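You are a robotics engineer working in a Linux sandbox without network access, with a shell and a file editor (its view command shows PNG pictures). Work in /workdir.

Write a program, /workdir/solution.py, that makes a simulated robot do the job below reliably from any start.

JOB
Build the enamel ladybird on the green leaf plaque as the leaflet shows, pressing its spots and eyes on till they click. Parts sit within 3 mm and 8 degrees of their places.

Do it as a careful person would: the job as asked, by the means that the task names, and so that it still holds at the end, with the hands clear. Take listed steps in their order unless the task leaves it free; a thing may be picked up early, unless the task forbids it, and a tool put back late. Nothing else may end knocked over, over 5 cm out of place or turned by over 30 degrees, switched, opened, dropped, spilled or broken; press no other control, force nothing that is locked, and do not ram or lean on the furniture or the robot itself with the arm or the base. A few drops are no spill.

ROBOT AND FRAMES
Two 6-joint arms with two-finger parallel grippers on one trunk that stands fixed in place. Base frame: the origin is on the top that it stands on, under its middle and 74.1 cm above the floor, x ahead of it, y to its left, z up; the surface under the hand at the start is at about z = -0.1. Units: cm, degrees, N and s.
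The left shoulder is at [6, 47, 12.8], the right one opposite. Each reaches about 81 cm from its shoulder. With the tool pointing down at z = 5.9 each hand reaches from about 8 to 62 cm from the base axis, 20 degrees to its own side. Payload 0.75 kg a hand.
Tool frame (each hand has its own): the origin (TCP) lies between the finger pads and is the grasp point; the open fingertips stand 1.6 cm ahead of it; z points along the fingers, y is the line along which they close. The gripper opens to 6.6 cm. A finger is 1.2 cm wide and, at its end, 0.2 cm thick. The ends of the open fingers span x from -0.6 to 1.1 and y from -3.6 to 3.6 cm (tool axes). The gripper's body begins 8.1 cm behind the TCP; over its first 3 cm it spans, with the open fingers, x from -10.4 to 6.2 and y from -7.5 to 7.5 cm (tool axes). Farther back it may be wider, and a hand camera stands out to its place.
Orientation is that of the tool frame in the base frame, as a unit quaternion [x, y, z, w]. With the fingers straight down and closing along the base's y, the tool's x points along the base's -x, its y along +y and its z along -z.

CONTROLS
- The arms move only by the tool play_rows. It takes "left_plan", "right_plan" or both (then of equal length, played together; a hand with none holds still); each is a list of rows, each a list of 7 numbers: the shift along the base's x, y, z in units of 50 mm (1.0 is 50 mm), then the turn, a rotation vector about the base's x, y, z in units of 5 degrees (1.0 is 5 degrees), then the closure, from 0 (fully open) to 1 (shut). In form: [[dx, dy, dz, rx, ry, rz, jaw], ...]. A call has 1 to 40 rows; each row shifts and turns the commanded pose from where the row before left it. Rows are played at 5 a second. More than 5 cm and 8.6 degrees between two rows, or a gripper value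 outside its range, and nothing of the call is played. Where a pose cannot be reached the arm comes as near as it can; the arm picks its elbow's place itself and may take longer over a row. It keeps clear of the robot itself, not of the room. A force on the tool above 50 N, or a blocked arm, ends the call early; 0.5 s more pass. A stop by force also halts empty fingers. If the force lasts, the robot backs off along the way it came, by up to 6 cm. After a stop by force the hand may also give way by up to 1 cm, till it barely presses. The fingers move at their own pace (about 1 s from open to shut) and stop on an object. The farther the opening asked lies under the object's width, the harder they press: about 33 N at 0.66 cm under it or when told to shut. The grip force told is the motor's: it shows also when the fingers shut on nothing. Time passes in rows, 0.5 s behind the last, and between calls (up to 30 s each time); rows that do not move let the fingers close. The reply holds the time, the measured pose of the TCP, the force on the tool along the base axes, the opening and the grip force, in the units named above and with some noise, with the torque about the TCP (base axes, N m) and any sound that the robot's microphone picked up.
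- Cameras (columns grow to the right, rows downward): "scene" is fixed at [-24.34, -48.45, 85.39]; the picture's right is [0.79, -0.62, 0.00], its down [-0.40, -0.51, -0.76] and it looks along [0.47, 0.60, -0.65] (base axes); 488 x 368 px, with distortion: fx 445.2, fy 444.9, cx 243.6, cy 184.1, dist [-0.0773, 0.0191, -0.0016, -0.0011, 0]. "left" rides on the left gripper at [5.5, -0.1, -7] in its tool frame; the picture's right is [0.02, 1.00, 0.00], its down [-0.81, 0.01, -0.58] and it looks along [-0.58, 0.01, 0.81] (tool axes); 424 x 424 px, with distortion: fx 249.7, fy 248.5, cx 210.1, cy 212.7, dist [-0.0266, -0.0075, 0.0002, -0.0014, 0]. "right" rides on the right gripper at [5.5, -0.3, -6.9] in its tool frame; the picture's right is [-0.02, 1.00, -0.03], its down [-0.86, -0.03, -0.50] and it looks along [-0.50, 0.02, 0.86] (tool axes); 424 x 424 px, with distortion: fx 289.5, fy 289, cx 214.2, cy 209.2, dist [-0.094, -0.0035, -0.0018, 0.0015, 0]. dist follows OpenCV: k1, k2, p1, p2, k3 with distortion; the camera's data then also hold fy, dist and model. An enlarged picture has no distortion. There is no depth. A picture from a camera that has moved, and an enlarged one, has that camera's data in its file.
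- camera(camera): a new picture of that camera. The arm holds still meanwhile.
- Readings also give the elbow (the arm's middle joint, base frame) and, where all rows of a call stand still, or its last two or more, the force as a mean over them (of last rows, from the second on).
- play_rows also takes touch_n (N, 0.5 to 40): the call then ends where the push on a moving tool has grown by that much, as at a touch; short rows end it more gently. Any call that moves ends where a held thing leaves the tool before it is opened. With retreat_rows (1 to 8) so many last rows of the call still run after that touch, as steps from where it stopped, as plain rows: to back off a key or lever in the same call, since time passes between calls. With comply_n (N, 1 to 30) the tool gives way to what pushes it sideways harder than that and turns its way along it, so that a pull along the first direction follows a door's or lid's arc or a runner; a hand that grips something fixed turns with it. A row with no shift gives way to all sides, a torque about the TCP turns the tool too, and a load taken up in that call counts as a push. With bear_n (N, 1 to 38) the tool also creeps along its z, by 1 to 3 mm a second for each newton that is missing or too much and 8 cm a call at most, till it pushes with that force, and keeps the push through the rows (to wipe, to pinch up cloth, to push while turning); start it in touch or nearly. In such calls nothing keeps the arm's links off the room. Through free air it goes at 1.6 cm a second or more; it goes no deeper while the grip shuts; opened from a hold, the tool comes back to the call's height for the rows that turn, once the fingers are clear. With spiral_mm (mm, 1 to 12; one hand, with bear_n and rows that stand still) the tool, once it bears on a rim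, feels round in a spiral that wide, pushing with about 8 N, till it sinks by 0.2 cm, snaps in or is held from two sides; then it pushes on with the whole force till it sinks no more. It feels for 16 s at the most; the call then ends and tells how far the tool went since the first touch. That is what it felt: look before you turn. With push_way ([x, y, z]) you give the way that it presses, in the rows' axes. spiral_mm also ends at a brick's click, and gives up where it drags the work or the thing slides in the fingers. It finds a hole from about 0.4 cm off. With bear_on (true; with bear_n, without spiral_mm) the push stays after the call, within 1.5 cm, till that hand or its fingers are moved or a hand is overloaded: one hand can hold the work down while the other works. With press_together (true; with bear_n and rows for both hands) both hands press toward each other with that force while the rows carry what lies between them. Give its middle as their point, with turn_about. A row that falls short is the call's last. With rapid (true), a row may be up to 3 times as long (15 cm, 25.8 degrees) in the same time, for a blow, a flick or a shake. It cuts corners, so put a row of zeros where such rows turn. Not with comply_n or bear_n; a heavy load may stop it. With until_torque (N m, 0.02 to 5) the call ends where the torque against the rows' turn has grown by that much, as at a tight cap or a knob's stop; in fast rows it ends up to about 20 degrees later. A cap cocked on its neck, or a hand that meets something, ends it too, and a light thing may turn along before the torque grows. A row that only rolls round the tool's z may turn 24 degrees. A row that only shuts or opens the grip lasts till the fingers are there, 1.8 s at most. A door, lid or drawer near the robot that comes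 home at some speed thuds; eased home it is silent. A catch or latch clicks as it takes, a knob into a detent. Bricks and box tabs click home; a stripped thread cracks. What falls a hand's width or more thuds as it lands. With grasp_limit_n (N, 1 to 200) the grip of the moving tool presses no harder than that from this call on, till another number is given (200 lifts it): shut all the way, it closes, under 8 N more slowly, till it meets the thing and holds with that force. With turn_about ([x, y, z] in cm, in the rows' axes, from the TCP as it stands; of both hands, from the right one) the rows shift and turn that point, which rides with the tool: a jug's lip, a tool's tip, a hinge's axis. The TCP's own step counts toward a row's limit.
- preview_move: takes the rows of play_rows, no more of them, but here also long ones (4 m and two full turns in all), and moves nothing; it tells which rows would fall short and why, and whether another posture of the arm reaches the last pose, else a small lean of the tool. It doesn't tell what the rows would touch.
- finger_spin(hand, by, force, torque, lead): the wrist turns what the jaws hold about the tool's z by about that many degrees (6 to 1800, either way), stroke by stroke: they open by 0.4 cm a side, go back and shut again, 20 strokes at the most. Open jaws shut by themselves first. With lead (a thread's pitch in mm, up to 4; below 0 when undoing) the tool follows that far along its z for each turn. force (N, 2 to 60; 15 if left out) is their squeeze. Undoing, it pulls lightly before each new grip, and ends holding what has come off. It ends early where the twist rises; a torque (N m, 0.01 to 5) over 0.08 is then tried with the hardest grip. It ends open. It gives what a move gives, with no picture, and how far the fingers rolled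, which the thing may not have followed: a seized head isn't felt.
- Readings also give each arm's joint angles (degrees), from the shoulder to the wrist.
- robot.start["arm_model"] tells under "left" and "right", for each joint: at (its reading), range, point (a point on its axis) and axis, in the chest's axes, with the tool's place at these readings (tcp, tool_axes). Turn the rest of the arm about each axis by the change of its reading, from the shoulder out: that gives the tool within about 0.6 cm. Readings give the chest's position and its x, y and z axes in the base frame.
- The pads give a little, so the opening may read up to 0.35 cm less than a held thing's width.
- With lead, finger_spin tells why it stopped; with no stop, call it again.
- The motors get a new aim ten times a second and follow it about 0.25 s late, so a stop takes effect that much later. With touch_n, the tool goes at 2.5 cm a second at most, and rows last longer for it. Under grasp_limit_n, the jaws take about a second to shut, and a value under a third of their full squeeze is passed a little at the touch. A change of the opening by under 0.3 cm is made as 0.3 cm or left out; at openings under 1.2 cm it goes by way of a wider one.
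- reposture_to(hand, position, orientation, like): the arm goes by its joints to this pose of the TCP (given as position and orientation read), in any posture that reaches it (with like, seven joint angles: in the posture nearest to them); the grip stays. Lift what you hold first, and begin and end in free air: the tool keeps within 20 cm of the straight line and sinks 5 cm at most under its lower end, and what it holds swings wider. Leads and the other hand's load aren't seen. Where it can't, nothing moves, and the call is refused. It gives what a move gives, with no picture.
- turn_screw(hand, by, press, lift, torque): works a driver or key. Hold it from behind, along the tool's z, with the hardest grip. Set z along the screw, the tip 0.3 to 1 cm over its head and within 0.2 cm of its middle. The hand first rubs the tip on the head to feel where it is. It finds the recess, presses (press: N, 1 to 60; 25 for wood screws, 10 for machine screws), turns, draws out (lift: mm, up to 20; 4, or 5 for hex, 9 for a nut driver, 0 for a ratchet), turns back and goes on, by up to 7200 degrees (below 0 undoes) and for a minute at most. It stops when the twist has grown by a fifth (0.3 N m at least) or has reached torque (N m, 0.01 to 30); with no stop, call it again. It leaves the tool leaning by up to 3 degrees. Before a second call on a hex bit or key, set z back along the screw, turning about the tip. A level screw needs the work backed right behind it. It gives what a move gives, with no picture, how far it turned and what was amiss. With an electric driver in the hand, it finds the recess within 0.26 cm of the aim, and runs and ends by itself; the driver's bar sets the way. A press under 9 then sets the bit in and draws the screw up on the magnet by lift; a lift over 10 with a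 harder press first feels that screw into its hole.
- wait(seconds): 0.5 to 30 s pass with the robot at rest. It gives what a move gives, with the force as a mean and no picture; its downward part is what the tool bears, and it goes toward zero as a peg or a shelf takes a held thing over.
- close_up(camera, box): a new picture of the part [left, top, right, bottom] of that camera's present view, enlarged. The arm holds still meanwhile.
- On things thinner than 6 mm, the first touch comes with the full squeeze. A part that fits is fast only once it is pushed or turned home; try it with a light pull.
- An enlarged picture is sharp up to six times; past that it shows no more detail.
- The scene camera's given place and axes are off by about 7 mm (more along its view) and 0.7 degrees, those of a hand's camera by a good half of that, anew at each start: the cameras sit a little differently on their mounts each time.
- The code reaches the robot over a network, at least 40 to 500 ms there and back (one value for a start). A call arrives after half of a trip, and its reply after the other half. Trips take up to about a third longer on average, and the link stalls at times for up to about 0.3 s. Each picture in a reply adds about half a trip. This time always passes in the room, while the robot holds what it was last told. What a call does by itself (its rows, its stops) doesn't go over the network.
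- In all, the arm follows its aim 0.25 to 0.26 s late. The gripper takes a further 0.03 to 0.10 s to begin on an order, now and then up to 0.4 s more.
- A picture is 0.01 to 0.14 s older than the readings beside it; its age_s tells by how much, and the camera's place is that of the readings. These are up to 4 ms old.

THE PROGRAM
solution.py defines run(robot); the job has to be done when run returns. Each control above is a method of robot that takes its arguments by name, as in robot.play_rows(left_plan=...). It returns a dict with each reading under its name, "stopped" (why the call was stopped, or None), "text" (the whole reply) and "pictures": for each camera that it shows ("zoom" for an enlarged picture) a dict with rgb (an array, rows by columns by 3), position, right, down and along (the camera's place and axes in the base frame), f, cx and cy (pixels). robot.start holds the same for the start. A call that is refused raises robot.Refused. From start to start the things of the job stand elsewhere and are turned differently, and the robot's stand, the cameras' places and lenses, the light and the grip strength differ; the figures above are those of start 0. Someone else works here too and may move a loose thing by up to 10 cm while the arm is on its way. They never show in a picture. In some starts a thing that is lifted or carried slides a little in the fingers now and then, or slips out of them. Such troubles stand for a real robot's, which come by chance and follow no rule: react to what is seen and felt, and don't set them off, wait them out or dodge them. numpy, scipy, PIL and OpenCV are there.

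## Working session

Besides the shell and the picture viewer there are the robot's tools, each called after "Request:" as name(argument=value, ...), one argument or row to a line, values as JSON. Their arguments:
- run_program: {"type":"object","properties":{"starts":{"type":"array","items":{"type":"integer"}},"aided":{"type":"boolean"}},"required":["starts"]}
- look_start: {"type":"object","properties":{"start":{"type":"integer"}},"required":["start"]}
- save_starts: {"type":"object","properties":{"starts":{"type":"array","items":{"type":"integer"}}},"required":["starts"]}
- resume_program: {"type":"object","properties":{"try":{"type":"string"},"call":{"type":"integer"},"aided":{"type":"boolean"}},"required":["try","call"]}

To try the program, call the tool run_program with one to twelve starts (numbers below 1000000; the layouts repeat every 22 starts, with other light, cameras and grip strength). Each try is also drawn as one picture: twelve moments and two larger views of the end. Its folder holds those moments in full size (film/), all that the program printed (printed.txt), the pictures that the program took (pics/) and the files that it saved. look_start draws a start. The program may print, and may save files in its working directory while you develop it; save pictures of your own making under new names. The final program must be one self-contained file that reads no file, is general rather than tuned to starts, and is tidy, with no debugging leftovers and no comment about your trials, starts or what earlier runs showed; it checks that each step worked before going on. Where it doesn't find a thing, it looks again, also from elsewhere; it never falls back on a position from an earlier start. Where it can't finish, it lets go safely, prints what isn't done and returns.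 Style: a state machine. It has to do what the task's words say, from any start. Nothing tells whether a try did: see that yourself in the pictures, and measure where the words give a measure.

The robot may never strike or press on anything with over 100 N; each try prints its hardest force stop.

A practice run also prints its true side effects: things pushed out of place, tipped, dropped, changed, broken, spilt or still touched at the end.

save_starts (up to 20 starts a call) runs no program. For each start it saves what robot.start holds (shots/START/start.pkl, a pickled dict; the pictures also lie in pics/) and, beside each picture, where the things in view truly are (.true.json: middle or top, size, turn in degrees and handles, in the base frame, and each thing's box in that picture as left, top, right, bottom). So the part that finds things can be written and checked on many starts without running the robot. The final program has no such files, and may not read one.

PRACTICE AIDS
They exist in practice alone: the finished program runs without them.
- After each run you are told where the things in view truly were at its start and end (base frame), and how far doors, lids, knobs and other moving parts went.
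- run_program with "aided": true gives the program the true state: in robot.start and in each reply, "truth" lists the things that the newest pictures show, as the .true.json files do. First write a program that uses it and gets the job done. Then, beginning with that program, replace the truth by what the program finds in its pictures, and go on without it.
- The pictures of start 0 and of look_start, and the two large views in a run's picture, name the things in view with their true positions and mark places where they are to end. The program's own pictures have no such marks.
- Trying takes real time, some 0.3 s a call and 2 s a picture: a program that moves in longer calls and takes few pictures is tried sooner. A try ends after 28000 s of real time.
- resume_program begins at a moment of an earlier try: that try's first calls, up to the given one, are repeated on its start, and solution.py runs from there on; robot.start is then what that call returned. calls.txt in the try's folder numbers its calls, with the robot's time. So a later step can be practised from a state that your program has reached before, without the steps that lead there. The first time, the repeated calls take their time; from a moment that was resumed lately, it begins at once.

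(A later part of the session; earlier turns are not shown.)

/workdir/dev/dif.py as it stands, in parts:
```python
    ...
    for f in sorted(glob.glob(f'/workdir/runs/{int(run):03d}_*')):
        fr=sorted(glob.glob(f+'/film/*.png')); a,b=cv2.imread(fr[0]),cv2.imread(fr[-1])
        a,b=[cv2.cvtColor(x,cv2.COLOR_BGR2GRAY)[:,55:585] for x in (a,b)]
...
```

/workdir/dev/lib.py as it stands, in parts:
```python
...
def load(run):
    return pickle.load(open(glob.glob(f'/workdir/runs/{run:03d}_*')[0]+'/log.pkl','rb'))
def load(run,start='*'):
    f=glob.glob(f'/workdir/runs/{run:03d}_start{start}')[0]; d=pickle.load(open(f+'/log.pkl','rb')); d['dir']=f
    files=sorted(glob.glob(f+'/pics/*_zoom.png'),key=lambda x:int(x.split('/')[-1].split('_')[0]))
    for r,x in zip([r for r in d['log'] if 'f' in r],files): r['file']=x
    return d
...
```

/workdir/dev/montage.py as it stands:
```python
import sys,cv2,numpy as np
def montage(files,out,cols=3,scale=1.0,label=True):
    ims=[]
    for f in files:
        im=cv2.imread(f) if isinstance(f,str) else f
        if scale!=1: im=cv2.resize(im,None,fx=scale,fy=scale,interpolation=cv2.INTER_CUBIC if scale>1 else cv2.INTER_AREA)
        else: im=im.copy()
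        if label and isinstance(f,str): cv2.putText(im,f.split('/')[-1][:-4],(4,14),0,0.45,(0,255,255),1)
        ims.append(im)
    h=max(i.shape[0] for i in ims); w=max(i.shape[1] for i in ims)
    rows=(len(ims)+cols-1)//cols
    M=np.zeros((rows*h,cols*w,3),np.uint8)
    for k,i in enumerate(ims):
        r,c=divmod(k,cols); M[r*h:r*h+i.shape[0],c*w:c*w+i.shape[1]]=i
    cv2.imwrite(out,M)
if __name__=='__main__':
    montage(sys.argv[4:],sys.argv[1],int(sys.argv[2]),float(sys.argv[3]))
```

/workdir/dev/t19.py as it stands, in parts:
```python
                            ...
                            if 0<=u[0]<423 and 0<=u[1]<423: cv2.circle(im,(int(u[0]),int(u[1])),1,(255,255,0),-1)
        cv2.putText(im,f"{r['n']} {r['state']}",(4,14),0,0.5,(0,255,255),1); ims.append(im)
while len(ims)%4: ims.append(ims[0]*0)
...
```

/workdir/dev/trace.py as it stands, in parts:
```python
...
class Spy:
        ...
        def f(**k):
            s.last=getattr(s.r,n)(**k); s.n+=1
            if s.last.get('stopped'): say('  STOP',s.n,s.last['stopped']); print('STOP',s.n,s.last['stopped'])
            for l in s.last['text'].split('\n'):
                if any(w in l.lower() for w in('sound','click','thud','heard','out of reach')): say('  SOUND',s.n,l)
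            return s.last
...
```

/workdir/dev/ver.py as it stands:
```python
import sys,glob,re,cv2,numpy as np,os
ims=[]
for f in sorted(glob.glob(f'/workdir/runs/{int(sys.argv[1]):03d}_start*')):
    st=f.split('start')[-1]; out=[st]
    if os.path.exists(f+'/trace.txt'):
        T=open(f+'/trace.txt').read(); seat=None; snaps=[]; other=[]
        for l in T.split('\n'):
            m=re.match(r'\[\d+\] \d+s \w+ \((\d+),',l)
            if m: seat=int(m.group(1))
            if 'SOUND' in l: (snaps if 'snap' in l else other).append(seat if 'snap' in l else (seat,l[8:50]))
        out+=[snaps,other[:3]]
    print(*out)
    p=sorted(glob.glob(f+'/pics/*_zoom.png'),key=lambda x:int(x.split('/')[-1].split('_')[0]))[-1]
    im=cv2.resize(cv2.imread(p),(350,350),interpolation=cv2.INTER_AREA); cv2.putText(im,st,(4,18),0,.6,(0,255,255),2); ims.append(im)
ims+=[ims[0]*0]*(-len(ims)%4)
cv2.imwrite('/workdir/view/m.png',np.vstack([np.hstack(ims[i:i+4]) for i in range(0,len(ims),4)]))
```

Request:
run_program(
  starts=[167,172,173,174,175,176,177,178,179,180,181,182],
)

```text
start 167: the program ran to its end; ended at 2258 s after 1599 calls; force stops 0; side effects: none; picture: runs/032_start167/film.png
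truly, at the start (base frame, cm): leaf plaque middle [33.6, 16.1, 1.7], turned -67.0 degrees; ladybird leg middle [42.9, 48.7, 0.4], turned -23.0 degrees; ladybird leg middle [34.6, 40.5, 0.4], turned 11.0 degrees; ladybird leg middle [39.2, 35.6, 0.4], turned -1.0 degrees; ladybird leg middle [47.4, 28.3, 0.4], turned -177.0 degrees; ladybird leg middle [54.1, 38.8, 0.4], turned -17.0 degrees; ladybird leg middle [48.0, 32.6, 0.4], turned -12.0 degrees; ladybird feeler middle [39.6, 31.8, 0.4], turned 0.0 degrees; ladybird feeler middle [49.6, 48.4, 0.4], turned 150.0 degrees; right wing case middle [33.0, -17.9, 0.4], turned -52.0 degrees; left wing case middle [32.3, -4.6, 0.4], turned -69.0 degrees; ladybird collar middle [44.3, -18.6, 0.4], turned -89.0 degrees; ladybird head middle [41.7, -8.6, 0.4], turned -93.0 degrees; ladybird spot middle [18.6, 36.0, 0.6], turned 141.0 degrees; ladybird spot middle [17.1, 30.2, 0.6], turned 127.0 degrees; ladybird spot middle [26.9, 40.6, 0.6], turned 112.0 degrees
truly, at the end (base frame, cm): leaf plaque middle [33.5, 16.2, 1.7], turned -68.0 degrees; ladybird leg middle [25.1, 18.8, 1.3], turned 141.0 degrees; ladybird leg middle [28.7, 21.4, 1.3], turned 112.0 degrees; ladybird leg middle [32.6, 22.3, 1.3], turned 85.0 degrees; ladybird leg middle [37.2, 11.2, 1.3], turned -40.0 degrees; ladybird leg middle [29.3, 8.5, 1.3], turned -98.0 degrees; ladybird leg middle [33.7, 9.1, 1.3], turned -67.0 degrees; ladybird feeler middle [40.7, 21.6, 1.3], turned 51.0 degrees; ladybird feeler middle [42.5, 17.3, 1.3], turned -6.0 degrees; right wing case middle [31.3, 12.3, 2.4], turned -68.0 degrees; left wing case middle [29.1, 17.4, 2.4], turned -67.0 degrees; ladybird collar middle [36.4, 17.4, 2.4], turned -67.0 degrees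; ladybird head middle [39.1, 18.5, 2.4], turned -68.0 degrees; ladybird spot middle [27.6, 12.0, 3.6], turned 104.0 degrees; ladybird spot middle [29.1, 17.0, 3.6], turned 151.0 degrees; ladybird spot middle [32.5, 17.8, 3.6], turned 106.0 degrees
155 search 0; 720 relocate 9; 1955s real

start 172: the program ran to its end; ended at 2746 s after 1732 calls; force stops 0; side effects: none; picture: runs/032_start172/film.png
truly, at the start (base frame, cm): leaf plaque middle [39.1, 12.2, 1.2], turned -74.0 degrees; ladybird leg middle [39.0, 47.3, -0.1], turned 29.0 degrees; ladybird leg middle [58.6, 35.2, -0.1], turned -156.0 degrees; ladybird leg middle [38.0, 28.5, -0.1], turned -10.0 degrees; ladybird leg middle [46.8, 28.4, -0.1], turned 164.0 degrees; ladybird leg middle [52.2, 41.4, -0.1], turned -37.0 degrees; ladybird leg middle [47.8, 33.7, -0.1], turned -11.0 degrees; ladybird feeler middle [36.0, 37.4, -0.1], turned -2.0 degrees; ladybird feeler middle [40.2, 40.4, -0.1], turned -4.0 degrees; right wing case middle [24.7, -19.9, 0.0], turned -97.0 degrees; left wing case middle [25.5, -3.1, 0.0], turned -61.0 degrees; ladybird collar middle [33.5, -10.6, 0.0], turned -125.0 degrees; ladybird head middle [34.2, -19.0, 0.0], turned -97.0 degrees; ladybird spot middle [56.2, -25.5, 0.1], turned 65.0 degrees; ladybird spot middle [24.2, 40.1, 0.1], turned 49.0 degrees; ladybird spot middle [28.5, 37.1, 0.1], turned 67.0 degrees
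truly, at the end (base frame, cm): leaf plaque middle [39.0, 12.4, 1.2], turned -74.0 degrees; ladybird leg middle [38.4, 5.5, 0.8], turned -75.0 degrees; ladybird leg middle [34.1, 5.5, 0.8], turned -104.0 degrees; ladybird leg middle [38.8, 18.2, 0.8], turned 78.0 degrees; ladybird leg middle [31.1, 15.7, 0.8], turned 136.0 degrees; ladybird leg middle [34.9, 17.8, 0.8], turned 105.0 degrees; ladybird leg middle [41.9, 7.3, 0.8], turned -46.0 degrees; ladybird feeler middle [47.6, 12.5, 0.8], turned -13.0 degrees; ladybird feeler middle [46.4, 16.8, 0.8], turned 44.0 degrees; right wing case middle [36.4, 8.9, 1.8], turned -74.0 degrees; left wing case middle [35.0, 14.0, 1.8], turned -75.0 degrees; ladybird collar middle [41.7, 13.2, 1.8], turned -74.0 degrees; ladybird head middle [44.5, 14.0, 1.8], turned -74.0 degrees; ladybird spot middle [32.8, 9.0, 3.0], turned -130.0 degrees; ladybird spot middle [34.8, 13.5, 3.0], turned 33.0 degrees; ladybird spot middle [38.1, 14.0, 3.0], turned 54.0 degrees
1500 press_all []; Not done: 1 of the spots and eyes did not click home.
2678s real

start 173: the program ran to its end; ended at 2233 s after 1519 calls; force stops 0; side effects: none; picture: runs/032_start173/film.png
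truly, at the start (base frame, cm): leaf plaque middle [35.3, 9.9, 1.3], turned -106.0 degrees; ladybird leg middle [37.0, 44.1, -0.1], turned -39.0 degrees; ladybird leg middle [37.3, 37.9, -0.1], turned 2.0 degrees; ladybird leg middle [22.6, 26.2, -0.1], turned 16.0 degrees; ladybird leg middle [55.7, 39.4, -0.1], turned -27.0 degrees; ladybird leg middle [52.4, 35.3, -0.1], turned 7.0 degrees; ladybird leg middle [44.0, 31.8, -0.1], turned -13.0 degrees; ladybird feeler middle [35.8, 28.3, -0.1], turned -37.0 degrees; ladybird feeler middle [45.3, 27.5, -0.1], turned 13.0 degrees; right wing case middle [22.7, -8.8, 0.0], turned -110.0 degrees; left wing case middle [29.3, -18.8, 0.0], turned -127.0 degrees; ladybird collar middle [33.6, -10.7, 0.0], turned -101.0 degrees; ladybird head middle [40.6, -23.3, 0.0], turned -123.0 degrees; ladybird spot middle [26.6, 44.5, 0.1], turned 69.0 degrees; ladybird spot middle [16.1, 35.4, 0.1], turned 62.0 degrees; ladybird spot middle [47.8, -23.1, 0.1], turned 91.0 degrees
truly, at the end (base frame, cm): leaf plaque middle [35.3, 9.9, 1.3], turned -106.0 degrees; ladybird leg middle [27.2, 6.4, 0.8], turned -137.0 degrees; ladybird leg middle [30.2, 17.0, 0.8], turned 104.0 degrees; ladybird leg middle [35.1, 3.7, 0.8], turned -78.0 degrees; ladybird leg middle [38.3, 15.2, 0.8], turned 47.0 degrees; ladybird leg middle [31.0, 4.3, 0.8], turned -107.0 degrees; ladybird leg middle [34.7, 16.9, 0.8], turned 73.0 degrees; ladybird feeler middle [44.2, 9.6, 0.8], turned 12.0 degrees; ladybird feeler middle [43.0, 5.2, 0.8], turned -44.0 degrees; right wing case middle [31.2, 8.2, 1.9], turned -106.0 degrees; left wing case middle [32.6, 13.5, 1.9], turned -107.0 degrees; ladybird collar middle [38.2, 9.0, 1.9], turned -106.0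 degrees; ladybird head middle [41.0, 8.2, 1.9], turned -106.0 degrees; ladybird spot middle [32.3, 13.2, 3.1], turned 52.0 degrees; ladybird spot middle [31.0, 8.7, 3.1], turned 46.0 degrees; ladybird spot middle [28.9, 13.4, 3.1], turned 35.0 degrees
STOP 545 stopped in row 9 (right hand): the held thing left the tool; the commanded pose is now the measured one
545 lost 8; 545 find_fallen 8; 2104s real

start 174: the program ran to its end; ended at 2232 s after 1510 calls; force stops 0; side effects: none; picture: runs/032_start174/film.png
truly, at the start (base frame, cm): leaf plaque middle [36.2, 15.9, 1.7], turned -87.0 degrees; ladybird leg middle [29.8, 48.2, 0.3], turned 30.0 degrees; ladybird leg middle [31.4, 43.3, 0.3], turned -8.0 degrees; ladybird leg middle [30.1, 38.4, 0.3], turned 23.0 degrees; ladybird leg middle [45.2, 48.5, 0.3], turned -7.0 degrees; ladybird leg middle [44.2, 41.4, 0.3], turned 2.0 degrees; ladybird leg middle [40.7, 37.2, 0.3], turned 5.0 degrees; ladybird feeler middle [32.2, 34.7, 0.3], turned -12.0 degrees; ladybird feeler middle [42.9, 31.1, 0.3], turned -1.0 degrees; right wing case middle [26.1, -15.4, 0.4], turned -81.0 degrees; left wing case middle [27.8, -3.1, 0.4], turned -74.0 degrees; ladybird collar middle [38.3, -20.8, 0.4], turned 94.0 degrees; ladybird head middle [38.5, -9.5, 0.4], turned 95.0 degrees; ladybird spot middle [17.9, 38.4, 0.5], turned 68.0 degrees; ladybird spot middle [18.7, 43.7, 0.5], turned 65.0 degrees; ladybird spot middle [48.3, -10.1, 0.5], turned 106.0 degrees
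truly, at the end (base frame, cm): leaf plaque middle [36.2, 15.9, 1.7], turned -88.0 degrees; ladybird leg middle [33.2, 22.8, 1.3], turned 92.0 degrees; ladybird leg middle [37.5, 22.3, 1.3], turned 64.0 degrees; ladybird leg middle [28.6, 21.5, 1.3], turned 123.0 degrees; ladybird leg middle [29.2, 9.6, 1.3], turned -117.0 degrees; ladybird leg middle [38.0, 9.5, 1.3], turned -60.0 degrees; ladybird leg middle [33.8, 8.6, 1.3], turned -88.0 degrees; ladybird feeler middle [45.6, 13.8, 1.3], turned -26.0 degrees; ladybird feeler middle [45.3, 18.7, 1.3], turned 31.0 degrees; right wing case middle [32.5, 12.7, 2.4], turned -87.0 degrees; left wing case middle [32.3, 18.7, 2.4], turned -87.0 degrees; ladybird collar middle [39.5, 16.0, 2.4], turned -88.0 degrees; ladybird head middle [42.6, 16.2, 2.4], turned -89.0 degrees; ladybird spot middle [32.2, 13.1, 3.8], turned 42.0 degrees; ladybird spot middle [35.8, 13.8, 3.8], turned 38.0 degrees; ladybird spot middle [28.6, 13.8, 3.8], turned -132.0 degrees
466 relocate 7; 1908s real

start 175: the program ran to its end; ended at 2274 s after 1693 calls; force stops 0; side effects: none; picture: runs/032_start175/film.png
truly, at the start (base frame, cm): leaf plaque middle [39.1, 9.6, 1.2], turned -108.0 degrees; ladybird leg middle [31.9, 44.8, 0.0], turned 2.0 degrees; ladybird leg middle [36.1, 41.3, 0.0], turned 25.0 degrees; ladybird leg middle [36.9, 34.4, 0.0], turned 7.0 degrees; ladybird leg middle [48.9, 25.9, 0.0], turned -16.0 degrees; ladybird leg middle [60.7, 33.5, 0.0], turned 10.0 degrees; ladybird leg middle [41.4, 44.3, 0.0], turned 160.0 degrees; ladybird feeler middle [51.4, 32.1, 0.0], turned -156.0 degrees; ladybird feeler middle [36.2, 27.5, 0.0], turned 25.0 degrees; right wing case middle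 [20.2, -10.5, 0.0], turned -135.0 degrees; left wing case middle [32.1, -19.1, 0.0], turned -103.0 degrees; ladybird collar middle [34.5, -10.5, 0.0], turned 98.0 degrees; ladybird head middle [40.4, -10.0, 0.0], turned 74.0 degrees; ladybird spot middle [21.7, 40.6, 0.1], turned 113.0 degrees; ladybird spot middle [19.9, 30.4, 0.1], turned 34.0 degrees; ladybird spot middle [40.9, -21.9, 0.1], turned 73.0 degrees
truly, at the end (base frame, cm): leaf plaque middle [38.7, 9.9, 1.2], turned -109.0 degrees; ladybird leg middle [38.5, 16.8, 0.8], turned 70.0 degrees; ladybird leg middle [42.0, 14.9, 0.8], turned 43.0 degrees; ladybird leg middle [34.2, 17.1, 0.8], turned 100.0 degrees; ladybird leg middle [38.2, 3.9, 0.8], turned -82.0 degrees; ladybird leg middle [30.6, 7.0, 0.8], turned -139.0 degrees; ladybird leg middle [34.2, 4.6, 0.8], turned -110.0 degrees; ladybird feeler middle [45.9, 5.1, 0.8], turned -47.0 degrees; ladybird feeler middle [47.4, 9.3, 0.8], turned 9.0 degrees; right wing case middle [34.5, 8.5, 1.9], turned -109.0 degrees; left wing case middle [36.3, 13.6, 1.9], turned -110.0 degrees; ladybird collar middle [41.5, 8.9, 1.9], turned 71.0 degrees; ladybird head middle [44.2, 8.0, 1.9], turned -109.0 degrees; ladybird spot middle [32.7, 13.6, 3.1], turned 152.0 degrees; ladybird spot middle [35.9, 13.3, 3.1], turned 75.0 degrees; ladybird spot middle [31.7, 10.7, 3.1], turned 54.0 degrees
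STOP 885 stopped in row 9 (right hand): the held thing left the tool; the commanded pose is now the measured one
886 lost 10; 886 find_fallen 10; 932 find_fallen 10; 2039s real

start 176: the program ran to its end; ended at 2240 s after 1565 calls; force stops 0; side effects: none; picture: runs/032_start176/film.png
truly, at the start (base frame, cm): leaf plaque middle [41.1, 14.8, 1.7], turned -86.0 degrees; ladybird leg middle [47.4, 52.4, 0.4], turned -4.0 degrees; ladybird leg middle [41.1, 45.9, 0.4], turned -7.0 degrees; ladybird leg middle [40.8, 42.4, 0.4], turned -4.0 degrees; ladybird leg middle [58.3, 48.4, 0.4], turned -27.0 degrees; ladybird leg middle [55.8, 38.5, 0.4], turned 12.0 degrees; ladybird leg middle [42.8, 35.2, 0.4], turned -18.0 degrees; ladybird feeler middle [35.5, 33.6, 0.4], turned -30.0 degrees; ladybird feeler middle [49.7, 32.4, 0.4], turned -7.0 degrees; right wing case middle [21.5, -10.8, 0.4], turned -97.0 degrees; left wing case middle [28.4, 0.6, 0.4], turned -98.0 degrees; ladybird collar middle [44.3, -2.8, 0.4], turned -97.0 degrees; ladybird head middle [32.9, -8.8, 0.4], turned -79.0 degrees; ladybird spot middle [45.0, -13.6, 0.6], turned 66.0 degrees; ladybird spot middle [16.7, 38.9, 0.6], turned 86.0 degrees; ladybird spot middle [41.7, 28.5, 0.6], turned 65.0 degrees
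truly, at the end (base frame, cm): leaf plaque middle [40.9, 15.0, 1.7], turned -86.0 degrees; ladybird leg middle [34.7, 9.1, 1.2], turned -115.0 degrees; ladybird leg middle [38.9, 8.4, 1.2], turned -86.0 degrees; ladybird leg middle [42.8, 9.3, 1.2], turned -58.0 degrees; ladybird leg middle [33.9, 19.9, 1.2], turned 123.0 degrees; ladybird leg middle [42.0, 20.9, 1.2], turned 66.0 degrees; ladybird leg middle [38.0, 21.2, 1.2], turned 95.0 degrees; ladybird feeler middle [49.1, 17.8, 1.2], turned 32.0 degrees; ladybird feeler middle [49.5, 13.4, 1.2], turned -24.0 degrees; right wing case middle [37.6, 12.1, 2.3], turned -86.0 degrees; left wing case middle [37.2, 17.5, 2.3], turned -86.0 degrees; ladybird collar middle [43.9, 15.2, 2.3], turned -87.0 degrees; ladybird head middle [46.7, 15.3, 2.3], turned -86.0 degrees; ladybird spot middle [34.1, 12.9, 3.5], turned -108.0 degrees; ladybird spot middle [37.3, 12.4, 3.5], turned 58.0 degrees; ladybird spot middle [37.0, 17.0, 3.5], turned 41.0 degrees
299 relocate 3; STOP 438 stopped in row 3 (left hand): the held thing left the tool; the commanded pose is now the measured one
438 lost 5; 440 find_fallen 5; 482 find_fallen 5; STOP 834 stopped in row 8 (left hand): the held thing left the tool; the commanded pose is now the measured one
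835 slipped 10; 836 lost 10; 836 find_fallen 10; 1873s real

start 177: the program ran to its end; ended at 2007 s after 1490 calls; force stops 0; side effects: none; picture: runs/032_start177/film.png
truly, at the start (base frame, cm): leaf plaque middle [36.3, 17.1, 1.1], turned -95.0 degrees; ladybird leg middle [39.1, 54.2, -0.3], turned -9.0 degrees; ladybird leg middle [34.6, 48.6, -0.3], turned -3.0 degrees; ladybird leg middle [39.8, 40.0, -0.3], turned -5.0 degrees; ladybird leg middle [51.8, 48.6, -0.3], turned 19.0 degrees; ladybird leg middle [45.5, 46.7, -0.3], turned -41.0 degrees; ladybird leg middle [47.6, 41.0, -0.3], turned -6.0 degrees; ladybird feeler middle [39.4, 33.8, -0.3], turned 21.0 degrees; ladybird feeler middle [49.4, 35.2, -0.3], turned -16.0 degrees; right wing case middle [30.3, -3.1, -0.3], turned 95.0 degrees; left wing case middle [29.4, -13.5, -0.3], turned 88.0 degrees; ladybird collar middle [42.3, -5.3, -0.3], turned -64.0 degrees; ladybird head middle [40.8, -16.1, -0.3], turned -65.0 degrees; ladybird spot middle [23.9, 54.6, -0.1], turned 68.0 degrees; ladybird spot middle [25.6, 46.1, -0.1], turned 54.0 degrees; ladybird spot middle [49.8, -13.5, -0.1], turned 99.0 degrees
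truly, at the end (base frame, cm): leaf plaque middle [36.3, 17.1, 1.1], turned -95.0 degrees; ladybird leg middle [29.5, 23.6, 0.6], turned 115.0 degrees; ladybird leg middle [37.3, 10.6, 0.6], turned -67.0 degrees; ladybird leg middle [32.9, 10.3, 0.6], turned -95.0 degrees; ladybird leg middle [34.1, 24.4, 0.6], turned 84.0 degrees; ladybird leg middle [28.5, 11.9, 0.6], turned -125.0 degrees; ladybird leg middle [38.4, 23.3, 0.6], turned 57.0 degrees; ladybird feeler middle [45.7, 18.8, 0.6], turned 23.0 degrees; ladybird feeler middle [45.3, 13.9, 0.6], turned -32.0 degrees; right wing case middle [32.2, 14.5, 1.8], turned -95.0 degrees; left wing case middle [32.8, 20.4, 1.8], turned -95.0 degrees; ladybird collar middle [39.5, 16.9, 1.8], turned -95.0 degrees; ladybird head middle [42.7, 16.6, 1.8], turned -95.0 degrees; ladybird spot middle [28.9, 19.4, 3.1], turned 2.0 degrees; ladybird spot middle [32.4, 19.9, 3.1], turned 19.0 degrees; ladybird spot middle [28.6, 16.0, 3.1], turned 38.0 degrees
159 search 0; 701 relocate 9; 1368 press_top 18; 1922s real

start 178: the program ran to its end; ended at 2569 s after 1514 calls; force stops 0; side effects: none; picture: runs/032_start178/film.png
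truly, at the start (base frame, cm): leaf plaque middle [41.0, 14.4, 1.9], turned -87.0 degrees; ladybird leg middle [51.6, 31.2, 0.5], turned 161.0 degrees; ladybird leg middle [38.2, 47.5, 0.5], turned 8.0 degrees; ladybird leg middle [40.6, 42.4, 0.5], turned 13.0 degrees; ladybird leg middle [56.0, 44.4, 0.5], turned -21.0 degrees; ladybird leg middle [49.3, 40.8, 0.5], turned -12.0 degrees; ladybird leg middle [53.9, 36.6, 0.5], turned 9.0 degrees; ladybird feeler middle [38.3, 35.6, 0.5], turned -28.0 degrees; ladybird feeler middle [41.0, 51.6, 0.5], turned -179.0 degrees; right wing case middle [26.0, -3.3, 0.6], turned -103.0 degrees; left wing case middle [31.8, -13.7, 0.6], turned -95.0 degrees; ladybird collar middle [43.9, -4.9, 0.6], turned -88.0 degrees; ladybird head middle [36.6, -4.2, 0.6], turned -122.0 degrees; ladybird spot middle [26.2, 44.5, 0.7], turned 109.0 degrees; ladybird spot middle [26.1, 36.0, 0.7], turned 84.0 degrees; ladybird spot middle [33.0, 42.8, 0.7], turned 76.0 degrees
truly, at the end (base frame, cm): leaf plaque middle [40.9, 14.5, 1.9], turned -87.0 degrees; ladybird leg middle [34.0, 8.4, 1.4], turned -117.0 degrees; ladybird leg middle [42.2, 20.8, 1.4], turned 64.0 degrees; ladybird leg middle [38.5, 7.5, 1.4], turned -88.0 degrees; ladybird leg middle [37.9, 21.3, 1.4], turned 93.0 degrees; ladybird leg middle [42.7, 8.3, 1.4], turned -60.0 degrees; ladybird leg middle [33.4, 20.0, 1.4], turned 123.0 degrees; ladybird feeler middle [50.0, 17.3, 1.4], turned 30.0 degrees; ladybird feeler middle [50.2, 12.5, 1.4], turned -25.0 degrees; right wing case middle [37.3, 11.4, 2.6], turned -87.0 degrees; left wing case middle [37.1, 17.3, 2.6], turned -87.0 degrees; ladybird collar middle [44.1, 14.7, 2.6], turned -87.0 degrees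; ladybird head middle [47.3, 14.8, 2.6], turned -87.0 degrees; ladybird spot middle [33.4, 15.8, 3.9], turned 80.0 degrees; ladybird spot middle [40.4, 16.4, 3.9], turned 56.0 degrees; ladybird spot middle [36.8, 16.8, 3.9], turned 47.0 degrees
150 search 0; STOP 704 stopped in row 4 (right hand): the held thing left the tool; the commanded pose is now the measured one
705 lost 9; 705 find_fallen 9; STOP 1198 stopped in row 7 (right hand): the held thing left the tool; the commanded pose is now the measured one
1199 lost 16; 1199 find_fallen 16; 2430s real

start 179: the program ran to its end; ended at 2287 s after 1667 calls; force stops 0; side effects: none; picture: runs/032_start179/film.png
truly, at the start (base frame, cm): leaf plaque middle [34.8, 13.9, 1.5], turned -119.0 degrees; ladybird leg middle [39.2, 46.0, 0.3], turned -39.0 degrees; ladybird leg middle [39.7, 41.0, 0.3], turned 10.0 degrees; ladybird leg middle [34.2, 36.6, 0.3], turned -40.0 degrees; ladybird leg middle [52.6, 26.6, 0.3], turned -11.0 degrees; ladybird leg middle [37.4, 30.7, 0.3], turned -14.0 degrees; ladybird leg middle [45.6, 35.4, 0.3], turned 1.0 degrees; ladybird feeler middle [45.4, 47.7, 0.3], turned -1.0 degrees; ladybird feeler middle [57.0, 44.7, 0.3], turned 0.0 degrees; right wing case middle [25.5, -4.9, 0.3], turned -104.0 degrees; left wing case middle [24.4, -14.8, 0.3], turned -104.0 degrees; ladybird collar middle [38.6, -15.7, 0.3], turned 87.0 degrees; ladybird head middle [37.6, -5.1, 0.3], turned 98.0 degrees; ladybird spot middle [50.2, 2.1, 0.5], turned 111.0 degrees; ladybird spot middle [57.9, -20.5, 0.5], turned 91.0 degrees; ladybird spot middle [27.0, 36.2, 0.5], turned 116.0 degrees
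truly, at the end (base frame, cm): leaf plaque middle [34.8, 13.9, 1.5], turned -119.0 degrees; ladybird leg middle [33.3, 8.1, 1.1], turned -90.0 degrees; ladybird leg middle [31.6, 21.8, 1.1], turned 92.0 degrees; ladybird leg middle [29.5, 9.4, 1.1], turned -119.0 degrees; ladybird leg middle [26.3, 12.4, 1.1], turned -149.0 degrees; ladybird leg middle [35.8, 20.8, 1.1], turned 62.0 degrees; ladybird leg middle [38.9, 18.3, 1.1], turned 33.0 degrees; ladybird feeler middle [43.4, 11.7, 1.1], turned -1.0 degrees; ladybird feeler middle [41.2, 7.7, 1.1], turned -57.0 degrees; right wing case middle [30.5, 13.2, 2.2], turned -118.0 degrees; left wing case middle [33.2, 17.9, 2.2], turned -119.0 degrees; ladybird collar middle [37.5, 12.4, 2.2], turned -119.0 degrees; ladybird head middle [40.0, 11.0, 2.2], turned -119.0 degrees; ladybird spot middle [30.4, 13.7, 3.4], turned 77.0 degrees; ladybird spot middle [33.6, 12.4, 3.4], turned 16.0 degrees; ladybird spot middle [28.0, 15.8, 3.4], turned -89.0 degrees
215 relocate 1; 1031 press_top 12; 1518 press_top 18; 1641 press_top 19; 2073s real

start 180: the program ran to its end; ended at 2296 s after 1416 calls; force stops 0; side effects: none; picture: runs/032_start180/film.png
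truly, at the start (base frame, cm): leaf plaque middle [29.2, 19.1, 0.8], turned -78.0 degrees; ladybird leg middle [26.7, 55.2, -0.5], turned 3.0 degrees; ladybird leg middle [28.7, 49.7, -0.5], turned 25.0 degrees; ladybird leg middle [27.0, 42.0, -0.5], turned -23.0 degrees; ladybird leg middle [40.8, 54.5, -0.5], turned -7.0 degrees; ladybird leg middle [39.1, 50.5, -0.5], turned 18.0 degrees; ladybird leg middle [39.5, 44.0, -0.5], turned -10.0 degrees; ladybird feeler middle [32.0, -10.8, -0.5], turned -66.0 degrees; ladybird feeler middle [39.8, 40.8, -0.5], turned -2.0 degrees; right wing case middle [22.2, -10.6, -0.4], turned -76.0 degrees; left wing case middle [16.8, 4.3, -0.4], turned -80.0 degrees; ladybird collar middle [30.8, 3.1, -0.4], turned -123.0 degrees; ladybird head middle [30.8, 36.5, -0.4], turned -19.0 degrees; ladybird spot middle [21.2, 54.3, -0.3], turned 88.0 degrees; ladybird spot middle [22.6, 39.8, -0.3], turned 73.0 degrees; ladybird spot middle [49.7, -11.5, -0.3], turned 65.0 degrees
truly, at the end (base frame, cm): leaf plaque middle [29.2, 19.1, 0.8], turned -78.0 degrees; ladybird leg middle [31.8, 13.7, 0.4], turned -51.0 degrees; ladybird leg middle [29.4, 25.1, 0.4], turned 74.0 degrees; ladybird leg middle [28.1, 12.2, 0.4], turned -78.0 degrees; ladybird leg middle [21.5, 22.9, 0.4], turned 132.0 degrees; ladybird leg middle [25.4, 24.9, 0.4], turned 102.0 degrees; ladybird leg middle [23.8, 12.4, 0.4], turned -108.0 degrees; ladybird feeler middle [38.0, 18.6, 0.4], turned -18.0 degrees; ladybird feeler middle [37.0, 23.1, 0.4], turned 40.0 degrees; right wing case middle [26.3, 15.6, 1.5], turned -78.0 degrees; left wing case middle [25.2, 21.0, 1.5], turned -78.0 degrees; ladybird collar middle [32.1, 19.7, 1.5], turned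 -78.0 degrees; ladybird head middle [34.9, 20.3, 1.5], turned -79.0 degrees; ladybird spot middle [25.0, 20.5, 2.7], turned 71.0 degrees; ladybird spot middle [28.4, 20.8, 2.7], turned 88.0 degrees; ladybird spot middle [29.2, 17.2, 2.7], turned -162.0 degrees
152 search 0; 1389 press_top 19; 2157s real

start 181: the program ran to its end; ended at 2045 s after 1571 calls; force stops 0; side effects: jig roller was pushed out of place; picture: runs/032_start181/film.png
truly, at the start (base frame, cm): leaf plaque middle [36.9, 13.0, 1.8], turned -86.0 degrees; ladybird leg middle [34.8, 44.4, 0.5], turned -1.0 degrees; ladybird leg middle [33.5, 38.8, 0.5], turned -8.0 degrees; ladybird leg middle [34.6, 34.4, 0.5], turned 20.0 degrees; ladybird leg middle [48.8, 46.8, 0.5], turned -35.0 degrees; ladybird leg middle [43.9, 42.5, 0.5], turned 8.0 degrees; ladybird leg middle [47.1, 35.3, 0.5], turned -7.0 degrees; ladybird feeler middle [36.2, 27.9, 0.5], turned -7.0 degrees; ladybird feeler middle [47.8, 30.0, 0.5], turned 27.0 degrees; right wing case middle [28.0, -9.4, 0.5], turned -101.0 degrees; left wing case middle [24.7, -18.2, 0.5], turned -68.0 degrees; ladybird collar middle [44.6, -8.4, 0.5], turned -49.0 degrees; ladybird head middle [42.3, -25.0, 0.5], turned -125.0 degrees; ladybird spot middle [45.3, -2.7, 0.7], turned 79.0 degrees; ladybird spot middle [11.8, 31.2, 0.7], turned 83.0 degrees; ladybird spot middle [10.9, 24.4, 0.7], turned 105.0 degrees
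truly, at the end (base frame, cm): leaf plaque middle [36.9, 13.0, 1.8], turned -86.0 degrees; ladybird leg middle [33.8, 19.6, 1.4], turned 94.0 degrees; ladybird leg middle [38.8, 7.1, 1.4], turned -58.0 degrees; ladybird leg middle [34.8, 6.1, 1.4], turned -86.0 degrees; ladybird leg middle [29.5, 18.3, 1.4], turned 123.0 degrees; ladybird leg middle [38.1, 19.2, 1.4], turned 66.0 degrees; ladybird leg middle [30.3, 6.9, 1.4], turned -117.0 degrees; ladybird feeler middle [45.6, 16.0, 1.4], turned 32.0 degrees; ladybird feeler middle [46.0, 11.3, 1.4], turned -24.0 degrees; right wing case middle [33.5, 10.0, 2.5], turned -86.0 degrees; left wing case middle [33.1, 15.7, 2.5], turned -86.0 degrees; ladybird collar middle [40.1, 13.3, 2.5], turned -86.0 degrees; ladybird head middle [43.1, 13.5, 2.5], turned -85.0 degrees; ladybird spot middle [33.2, 10.4, 3.8], turned -11.0 degrees; ladybird spot middle [29.6, 14.2, 3.8], turned 83.0 degrees; ladybird spot middle [32.8, 15.2, 3.8], turned 80.0 degrees
STOP 560 stopped in row 1 (right hand): the held thing left the tool; the commanded pose is now the measured one
561 lost 8; 561 find_fallen 8; 1078 press_top 14; 1191 press_top 15; 1939s real

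start 182: the program ran to its end; ended at 2199 s after 1593 calls; force stops 0; side effects: none; picture: runs/032_start182/film.png
truly, at the start (base frame, cm): leaf plaque middle [26.7, 13.7, 1.2], turned -87.0 degrees; ladybird leg middle [20.6, 45.7, -0.1], turned -21.0 degrees; ladybird leg middle [22.2, 41.4, -0.1], turned 12.0 degrees; ladybird leg middle [25.0, 38.3, -0.1], turned -7.0 degrees; ladybird leg middle [31.3, 47.8, -0.1], turned -6.0 degrees; ladybird leg middle [37.7, 43.9, -0.1], turned 20.0 degrees; ladybird leg middle [37.9, 38.5, -0.1], turned 10.0 degrees; ladybird feeler middle [30.8, 28.9, -0.1], turned 4.0 degrees; ladybird feeler middle [34.8, 33.8, -0.1], turned -2.0 degrees; right wing case middle [13.9, -4.0, -0.1], turned -65.0 degrees; left wing case middle [22.1, -15.1, -0.1], turned -87.0 degrees; ladybird collar middle [36.5, -6.4, -0.1], turned -99.0 degrees; ladybird head middle [32.5, -19.3, -0.1], turned -120.0 degrees; ladybird spot middle [46.8, -10.2, 0.1], turned 108.0 degrees; ladybird spot middle [36.4, -15.2, 0.1], turned 105.0 degrees; ladybird spot middle [8.9, 31.3, 0.1], turned 65.0 degrees
truly, at the end (base frame, cm): leaf plaque middle [26.6, 13.8, 1.2], turned -87.0 degrees; ladybird leg middle [20.1, 7.9, 0.8], turned -117.0 degrees; ladybird leg middle [24.4, 7.1, 0.8], turned -88.0 degrees; ladybird leg middle [28.4, 8.0, 0.8], turned -59.0 degrees; ladybird leg middle [23.7, 20.3, 0.8], turned 93.0 degrees; ladybird leg middle [27.8, 19.8, 0.8], turned 65.0 degrees; ladybird leg middle [19.5, 19.0, 0.8], turned 123.0 degrees; ladybird feeler middle [35.4, 12.0, 0.8], turned -25.0 degrees; ladybird feeler middle [35.2, 16.6, 0.8], turned 31.0 degrees; right wing case middle [23.2, 10.9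, 1.8], turned -87.0 degrees; left wing case middle [22.9, 16.4, 1.8], turned -88.0 degrees; ladybird collar middle [29.7, 14.0, 1.8], turned -87.0 degrees; ladybird head middle [32.6, 14.2, 1.8], turned -87.0 degrees; ladybird spot middle [26.3, 12.0, 3.1], turned -99.0 degrees; ladybird spot middle [22.7, 16.0, 3.1], turned 77.0 degrees; ladybird spot middle [19.5, 15.1, 3.1], turned 39.0 degrees
157 search 0; 2183s real
```

```bash
cd /workdir/dev; python ver.py 32 | cut -c1-150; grep -n "STOP 560" -B9 -A22 ../runs/032_start181/trace.txt | cut -c1-190; python - <<'E'
from lib import *
d=load(32,181); ims=[]
for r in d['log']:
    if 535<=r['n']<=600:
        im=cv2.imread(r['file']); cv2.putText(im,f"{r['n']} {r['state']}",(4,14),0,0.5,(0,255,255),1); ims.append(cv2.resize(im,(300,300)))
fr=sorted(glob.glob(d['dir']+'/film/*.png')); print([f.split('/')[-1] for f in fr])
ims=ims[:10]
while len(ims)%5: ims.append(ims[0]*0)
top=np.vstack([np.hstack(ims[i:i+5]) for i in range(0,len(ims),5)])
bot=np.hstack([cv2.resize(cv2.imread(fr[k])[:,55:585],(500,377)) for k in (5,7,11)])
cv2.imwrite('../view/n.png',np.vstack([top,bot]))
E
sed -n 556,562p ../runs/032_start181/calls.txt
```

```text
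167 [12, 13, 14, 15, 16, 17, 18, 19] []
172 [12, 13, 14, 15, 16, 17, 18, 19] []
173 [12, 13, 14, 15, 16, 17, 18, 19] [(17, '1296 right hand out of reach, approached a')]
174 [12, 13, 14, 15, 16, 17, 18, 19] []
175 [12, 13, 14, 15, 16, 17, 18, 19] []
176 [12, 13, 14, 15, 16, 17, 18, 19] [(0, '145 right hand out of reach, approached as'), (0, '146 right hand out of reach, approached as')]
177 [12, 13, 14, 15, 16, 17, 18, 19] []
178 [12, 13, 14, 15, 16, 17, 18, 19] [(9, '704 heard: thud')]
179 [12, 13, 14, 15, 16, 17, 18, 19] [(14, '1130 right hand out of reach, approached a')]
180 [12, 13, 14, 15, 16, 17, 18, 19] []
181 [12, 13, 14, 15, 16, 17, 18, 19] []
182 [12, 13, 14, 15, 16, 17, 18, 19] []
239-[539] 536s choose (8, 'left wing case')
240-   right [ 24.88 -18.12   0.52] yaw 22 grip 0 tilt 0 at [-2.44  2.87  0.43] skew 0 open 6.6 [15.22 -0.  ]
241-[539] 536s pick (8, 'left wing case')
242-  #544 _sight_loose sup 0.99/187 x [-0.05 -0.    0.05 -0.1 ]
243-  #547 _sight_loose sup 0.97/211 x [-0.   -0.01  0.02 -0.13]
244-  lower gate 1.00: 16@164 14@112 32@76 14@46 6@26 26@21 4@10 8@6 6@3 turned [-0.38  0.36 -0.44] stretch 37
245-  #556 _sight_loose sup 0.97/218 x [ 0.03 -0.01  0.02  0.01]
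246-  jaws 0.00 -> 5.41 [-0.07 -0.1   0.01 -0.24  0.3   0.08]
247-[559] 553s lay_aside (8, 'left wing case')
248:  STOP 560 stopped in row 1 (right hand): the held thing left the tool; the commanded pose is now the measured one
249-  jaws 0.00 -> 0.0 [0. 0. 0. 0. 0. 0.]
250-[561] 554s lost (8, 'left wing case')
251-[561] 554s find_fallen (8, 'left wing case')
252-  #568 fallen 0.89 0.97 [ 29.82 -19.1    0.55] tilt 0 truth [] 3s
253-[573] 580s choose (8, 'left wing case')
254-   right [ 29.82 -19.1    0.55] yaw 2 grip 0 tilt 0 at [-2.44  2.87  0.43] skew 0 open 6.6 [15.22 -0.  ]
255-[573] 580s pick (8, 'left wing case')
256-  #577 _sight_loose sup 0.99/191 x [-0.03 -0.    0.03  0.02]
257-  #580 _sight_loose sup 1.00/213 x [ 0.    0.03  0.02 -0.03]
258-  lower gate 1.00: 17@163 27@107 29@81 3@61 10@47 26@48 14@41 6@31 10@23 7@15 6@5 8@-2 turned [-0.    0.05 -0.13] stretch 39
259-  #592 _sight_loose sup 0.99/218 x [-0.01 -0.01  0.02  0.03]
260-  jaws 0.00 -> 5.43 [-0.02  0.01  0.   -0.05 -0.1  -0.21]
261-[595] 597s lay_aside (8, 'left wing case')
262-[605] 608s choose (8, 'left wing case')
263-   left [13.81 -0.14  0.51] yaw -0 grip 0 tilt 0 at [-2.44  2.87  0.43] skew 0 open 6.6 None
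264-[605] 608s pick (8, 'left wing case')
265-  #610 _sight_loose sup 0.98/192 x [ 0.   -0.    0.04  0.44]
266-  #613 _sight_loose sup 0.99/211 x [-0.01 -0.02  0.03 -0.01]
267-  lower gate 1.00: 9@203 7@154 7@121 7@101 21@63 15@52 9@41 8@29 14@29 14@29 12@21 4@11 2@-2 turned [0.64 0.13 0.19] stretch 49
268-  #626 _sight_loose sup 1.00/217 x [ 0.02 -0.01  0.   -0.03]
269-  jaws 0.00 -> 5.43 [-0.01 -0.04 -0.01 -0.16 -0.03  0.13]
270-[629] 628s fit (8, 'left wing case')
['00_0s.png', '01_63s.png', '02_119s.png', '03_201s.png', '04_315s.png', '05_487s.png', '06_740s.png', '07_914s.png', '08_1134s.png', '09_1395s.png', '10_1718s.png', '11_2045s.png']
556 739.3 s play_rows
557 740.2 s play_rows
558 742.2 s play_rows
559 744.7 s play_rows
560 745.8 s play_rows
561 746.8 s play_rows
562 749.9 s play_rows
```

View /workdir/view/n.png

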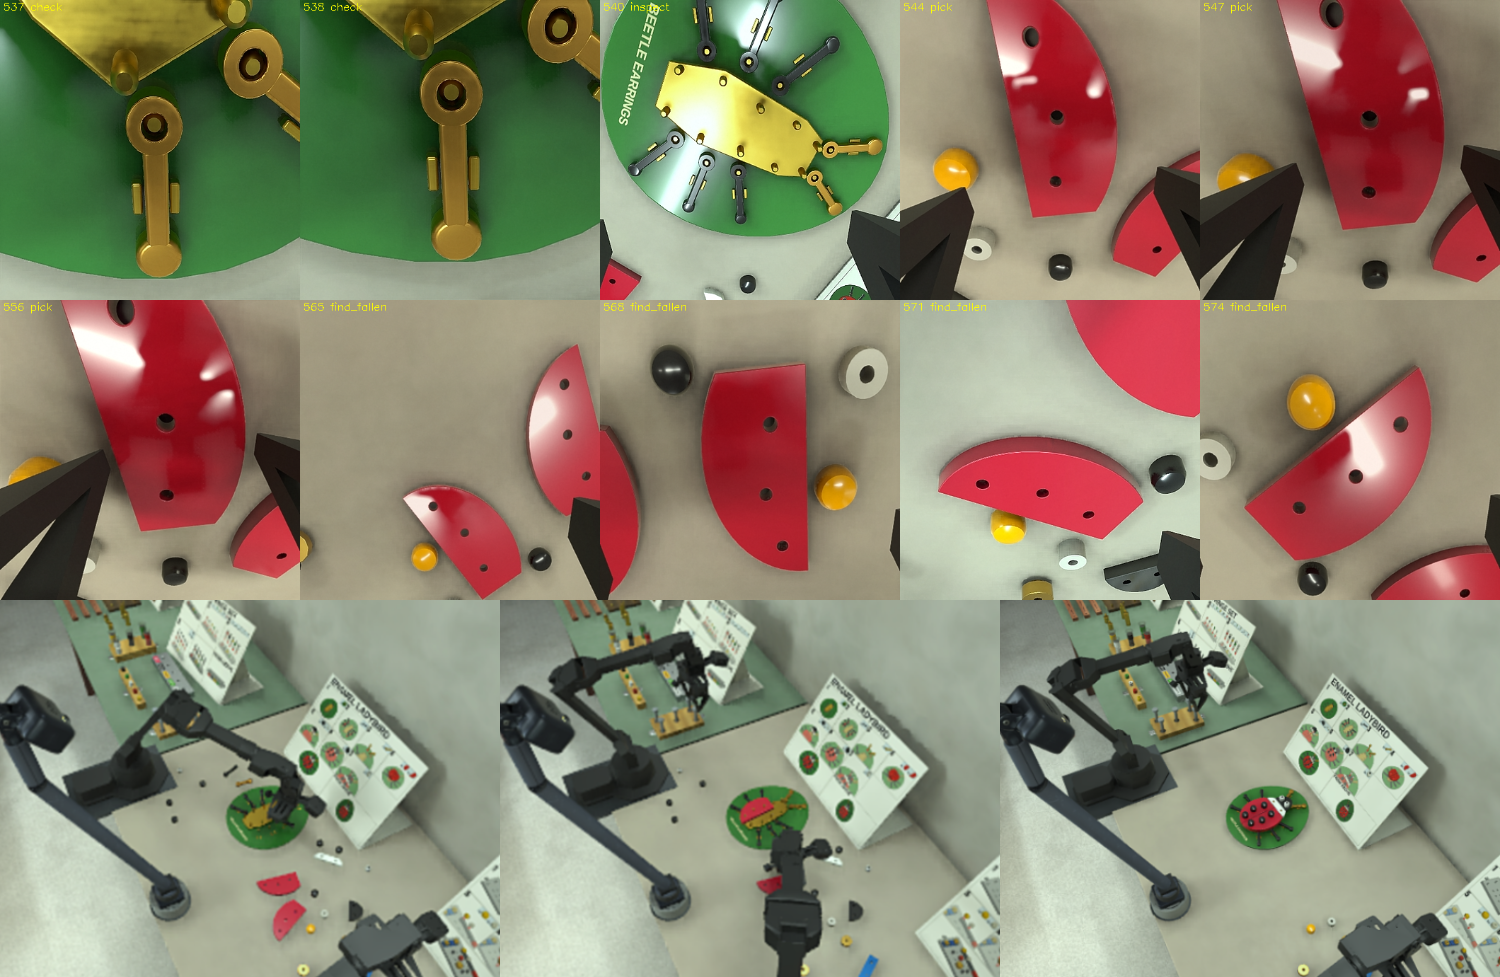

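View /workdir/view/m.png

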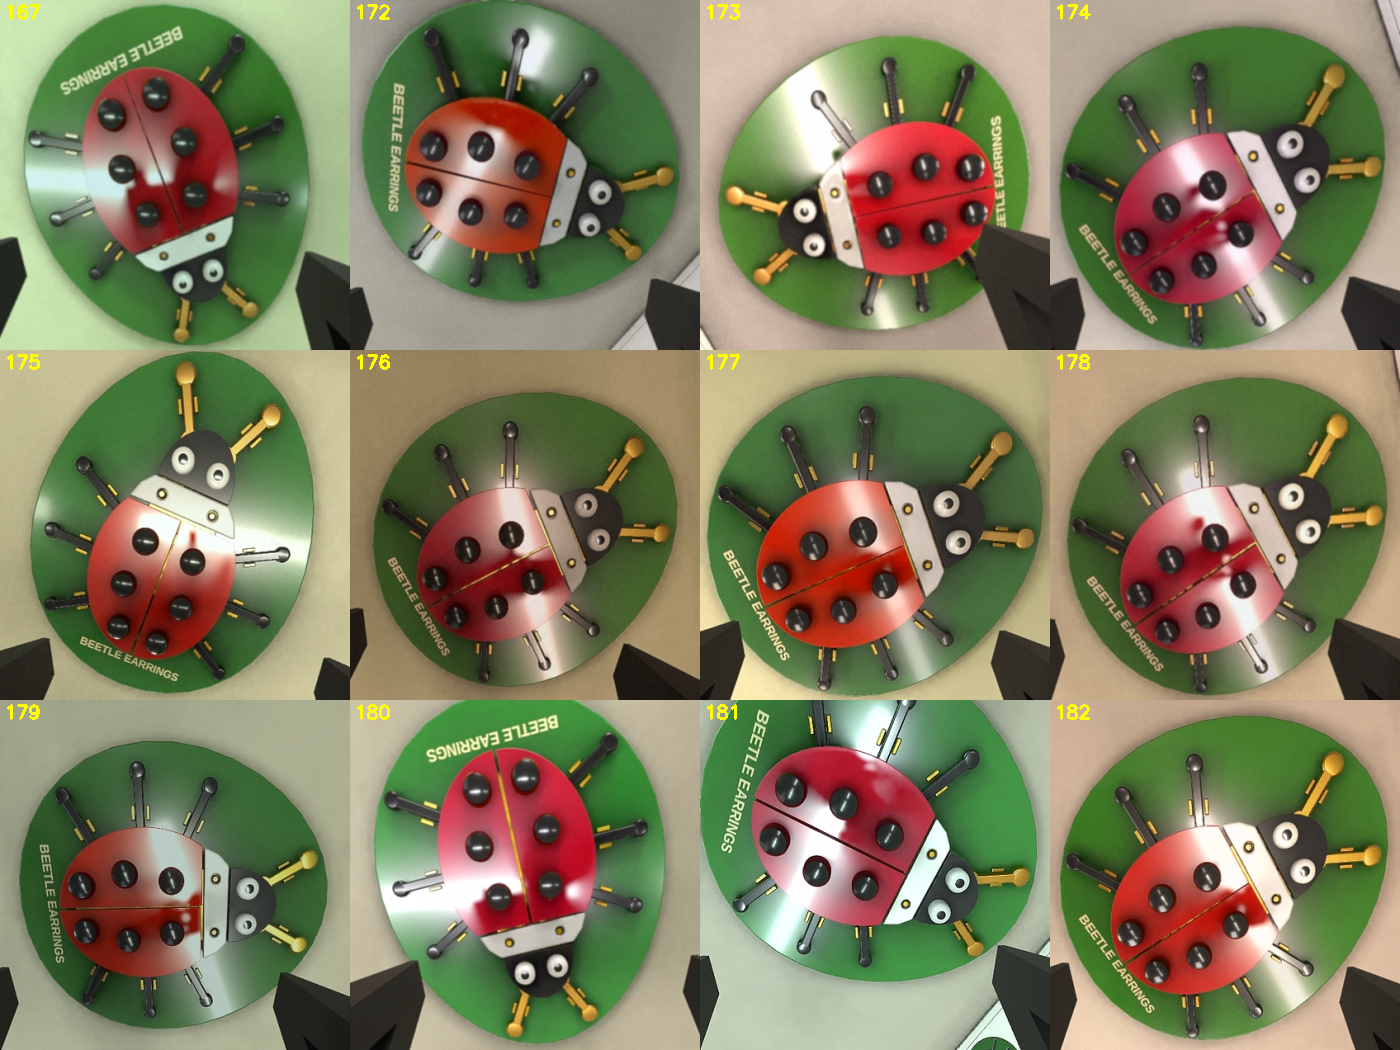

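```bash
cd /workdir/dev; grep -E "^   right" -A1 ../runs/032_start181/trace.txt | grep -v "^--" | cut -c1-150 | tail -12; python - <<'E'
from lib import *
d=load(32,181)
fr=sorted(glob.glob(d['dir']+'/film/*.png')); ims=[]
for f in fr:
    im=cv2.resize(cv2.imread(f)[260:400,310:560],None,fx=1.6,fy=1.6,interpolation=cv2.INTER_CUBIC); cv2.putText(im,f.split('/')[-1],(4,14),0,0.5,(0,0,255),1); ims.append(im)
cv2.imwrite('../view/n.png',np.vstack([np.hstack(ims[i:i+4]) for i in range(0,len(ims),4)]))
E
```

```text
   right [44.83 -8.24  0.48] yaw -49 grip -90 tilt 0 at [3.13 0.   0.56] skew 0 open 3.3 [16.03  0.  ]
[753] 763s pick (10, 'collar')
   right [ 42.47 -24.97   0.47] yaw -125 grip -90 tilt 0 at [6.18 0.   0.41] skew 0 open 5.2 [16. -0.]
[845] 846s pick (11, 'head')
   right [ 35.58 -15.46   0.65] yaw 0 grip 0 tilt 0 at [0.  0.  0.3] skew 0 open 3.4 [16.  0.]
[1098] 1256s pick (15, 'spot')
   right [45.55 -2.55  0.64] yaw 60 grip 60 tilt 24 at [0.05 0.09 0.42] skew 0 open 3.4 [15.93  0.07]
[1217] 1453s pick (16, 'spot')
   right [49.26 -7.02  0.63] yaw 30 grip 30 tilt 24 at [0.09 0.05 0.42] skew 0 open 3.4 [15.9  0. ]
[1304] 1565s pick (17, 'spot')
   right [ 53.01 -15.93   0.59] yaw 180 grip 180 tilt 12 at [ 0.05 -0.    0.36] skew 0 open 3.0 [15.95 -0.  ]
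[1471] 1807s pick (19, 'eye')
```

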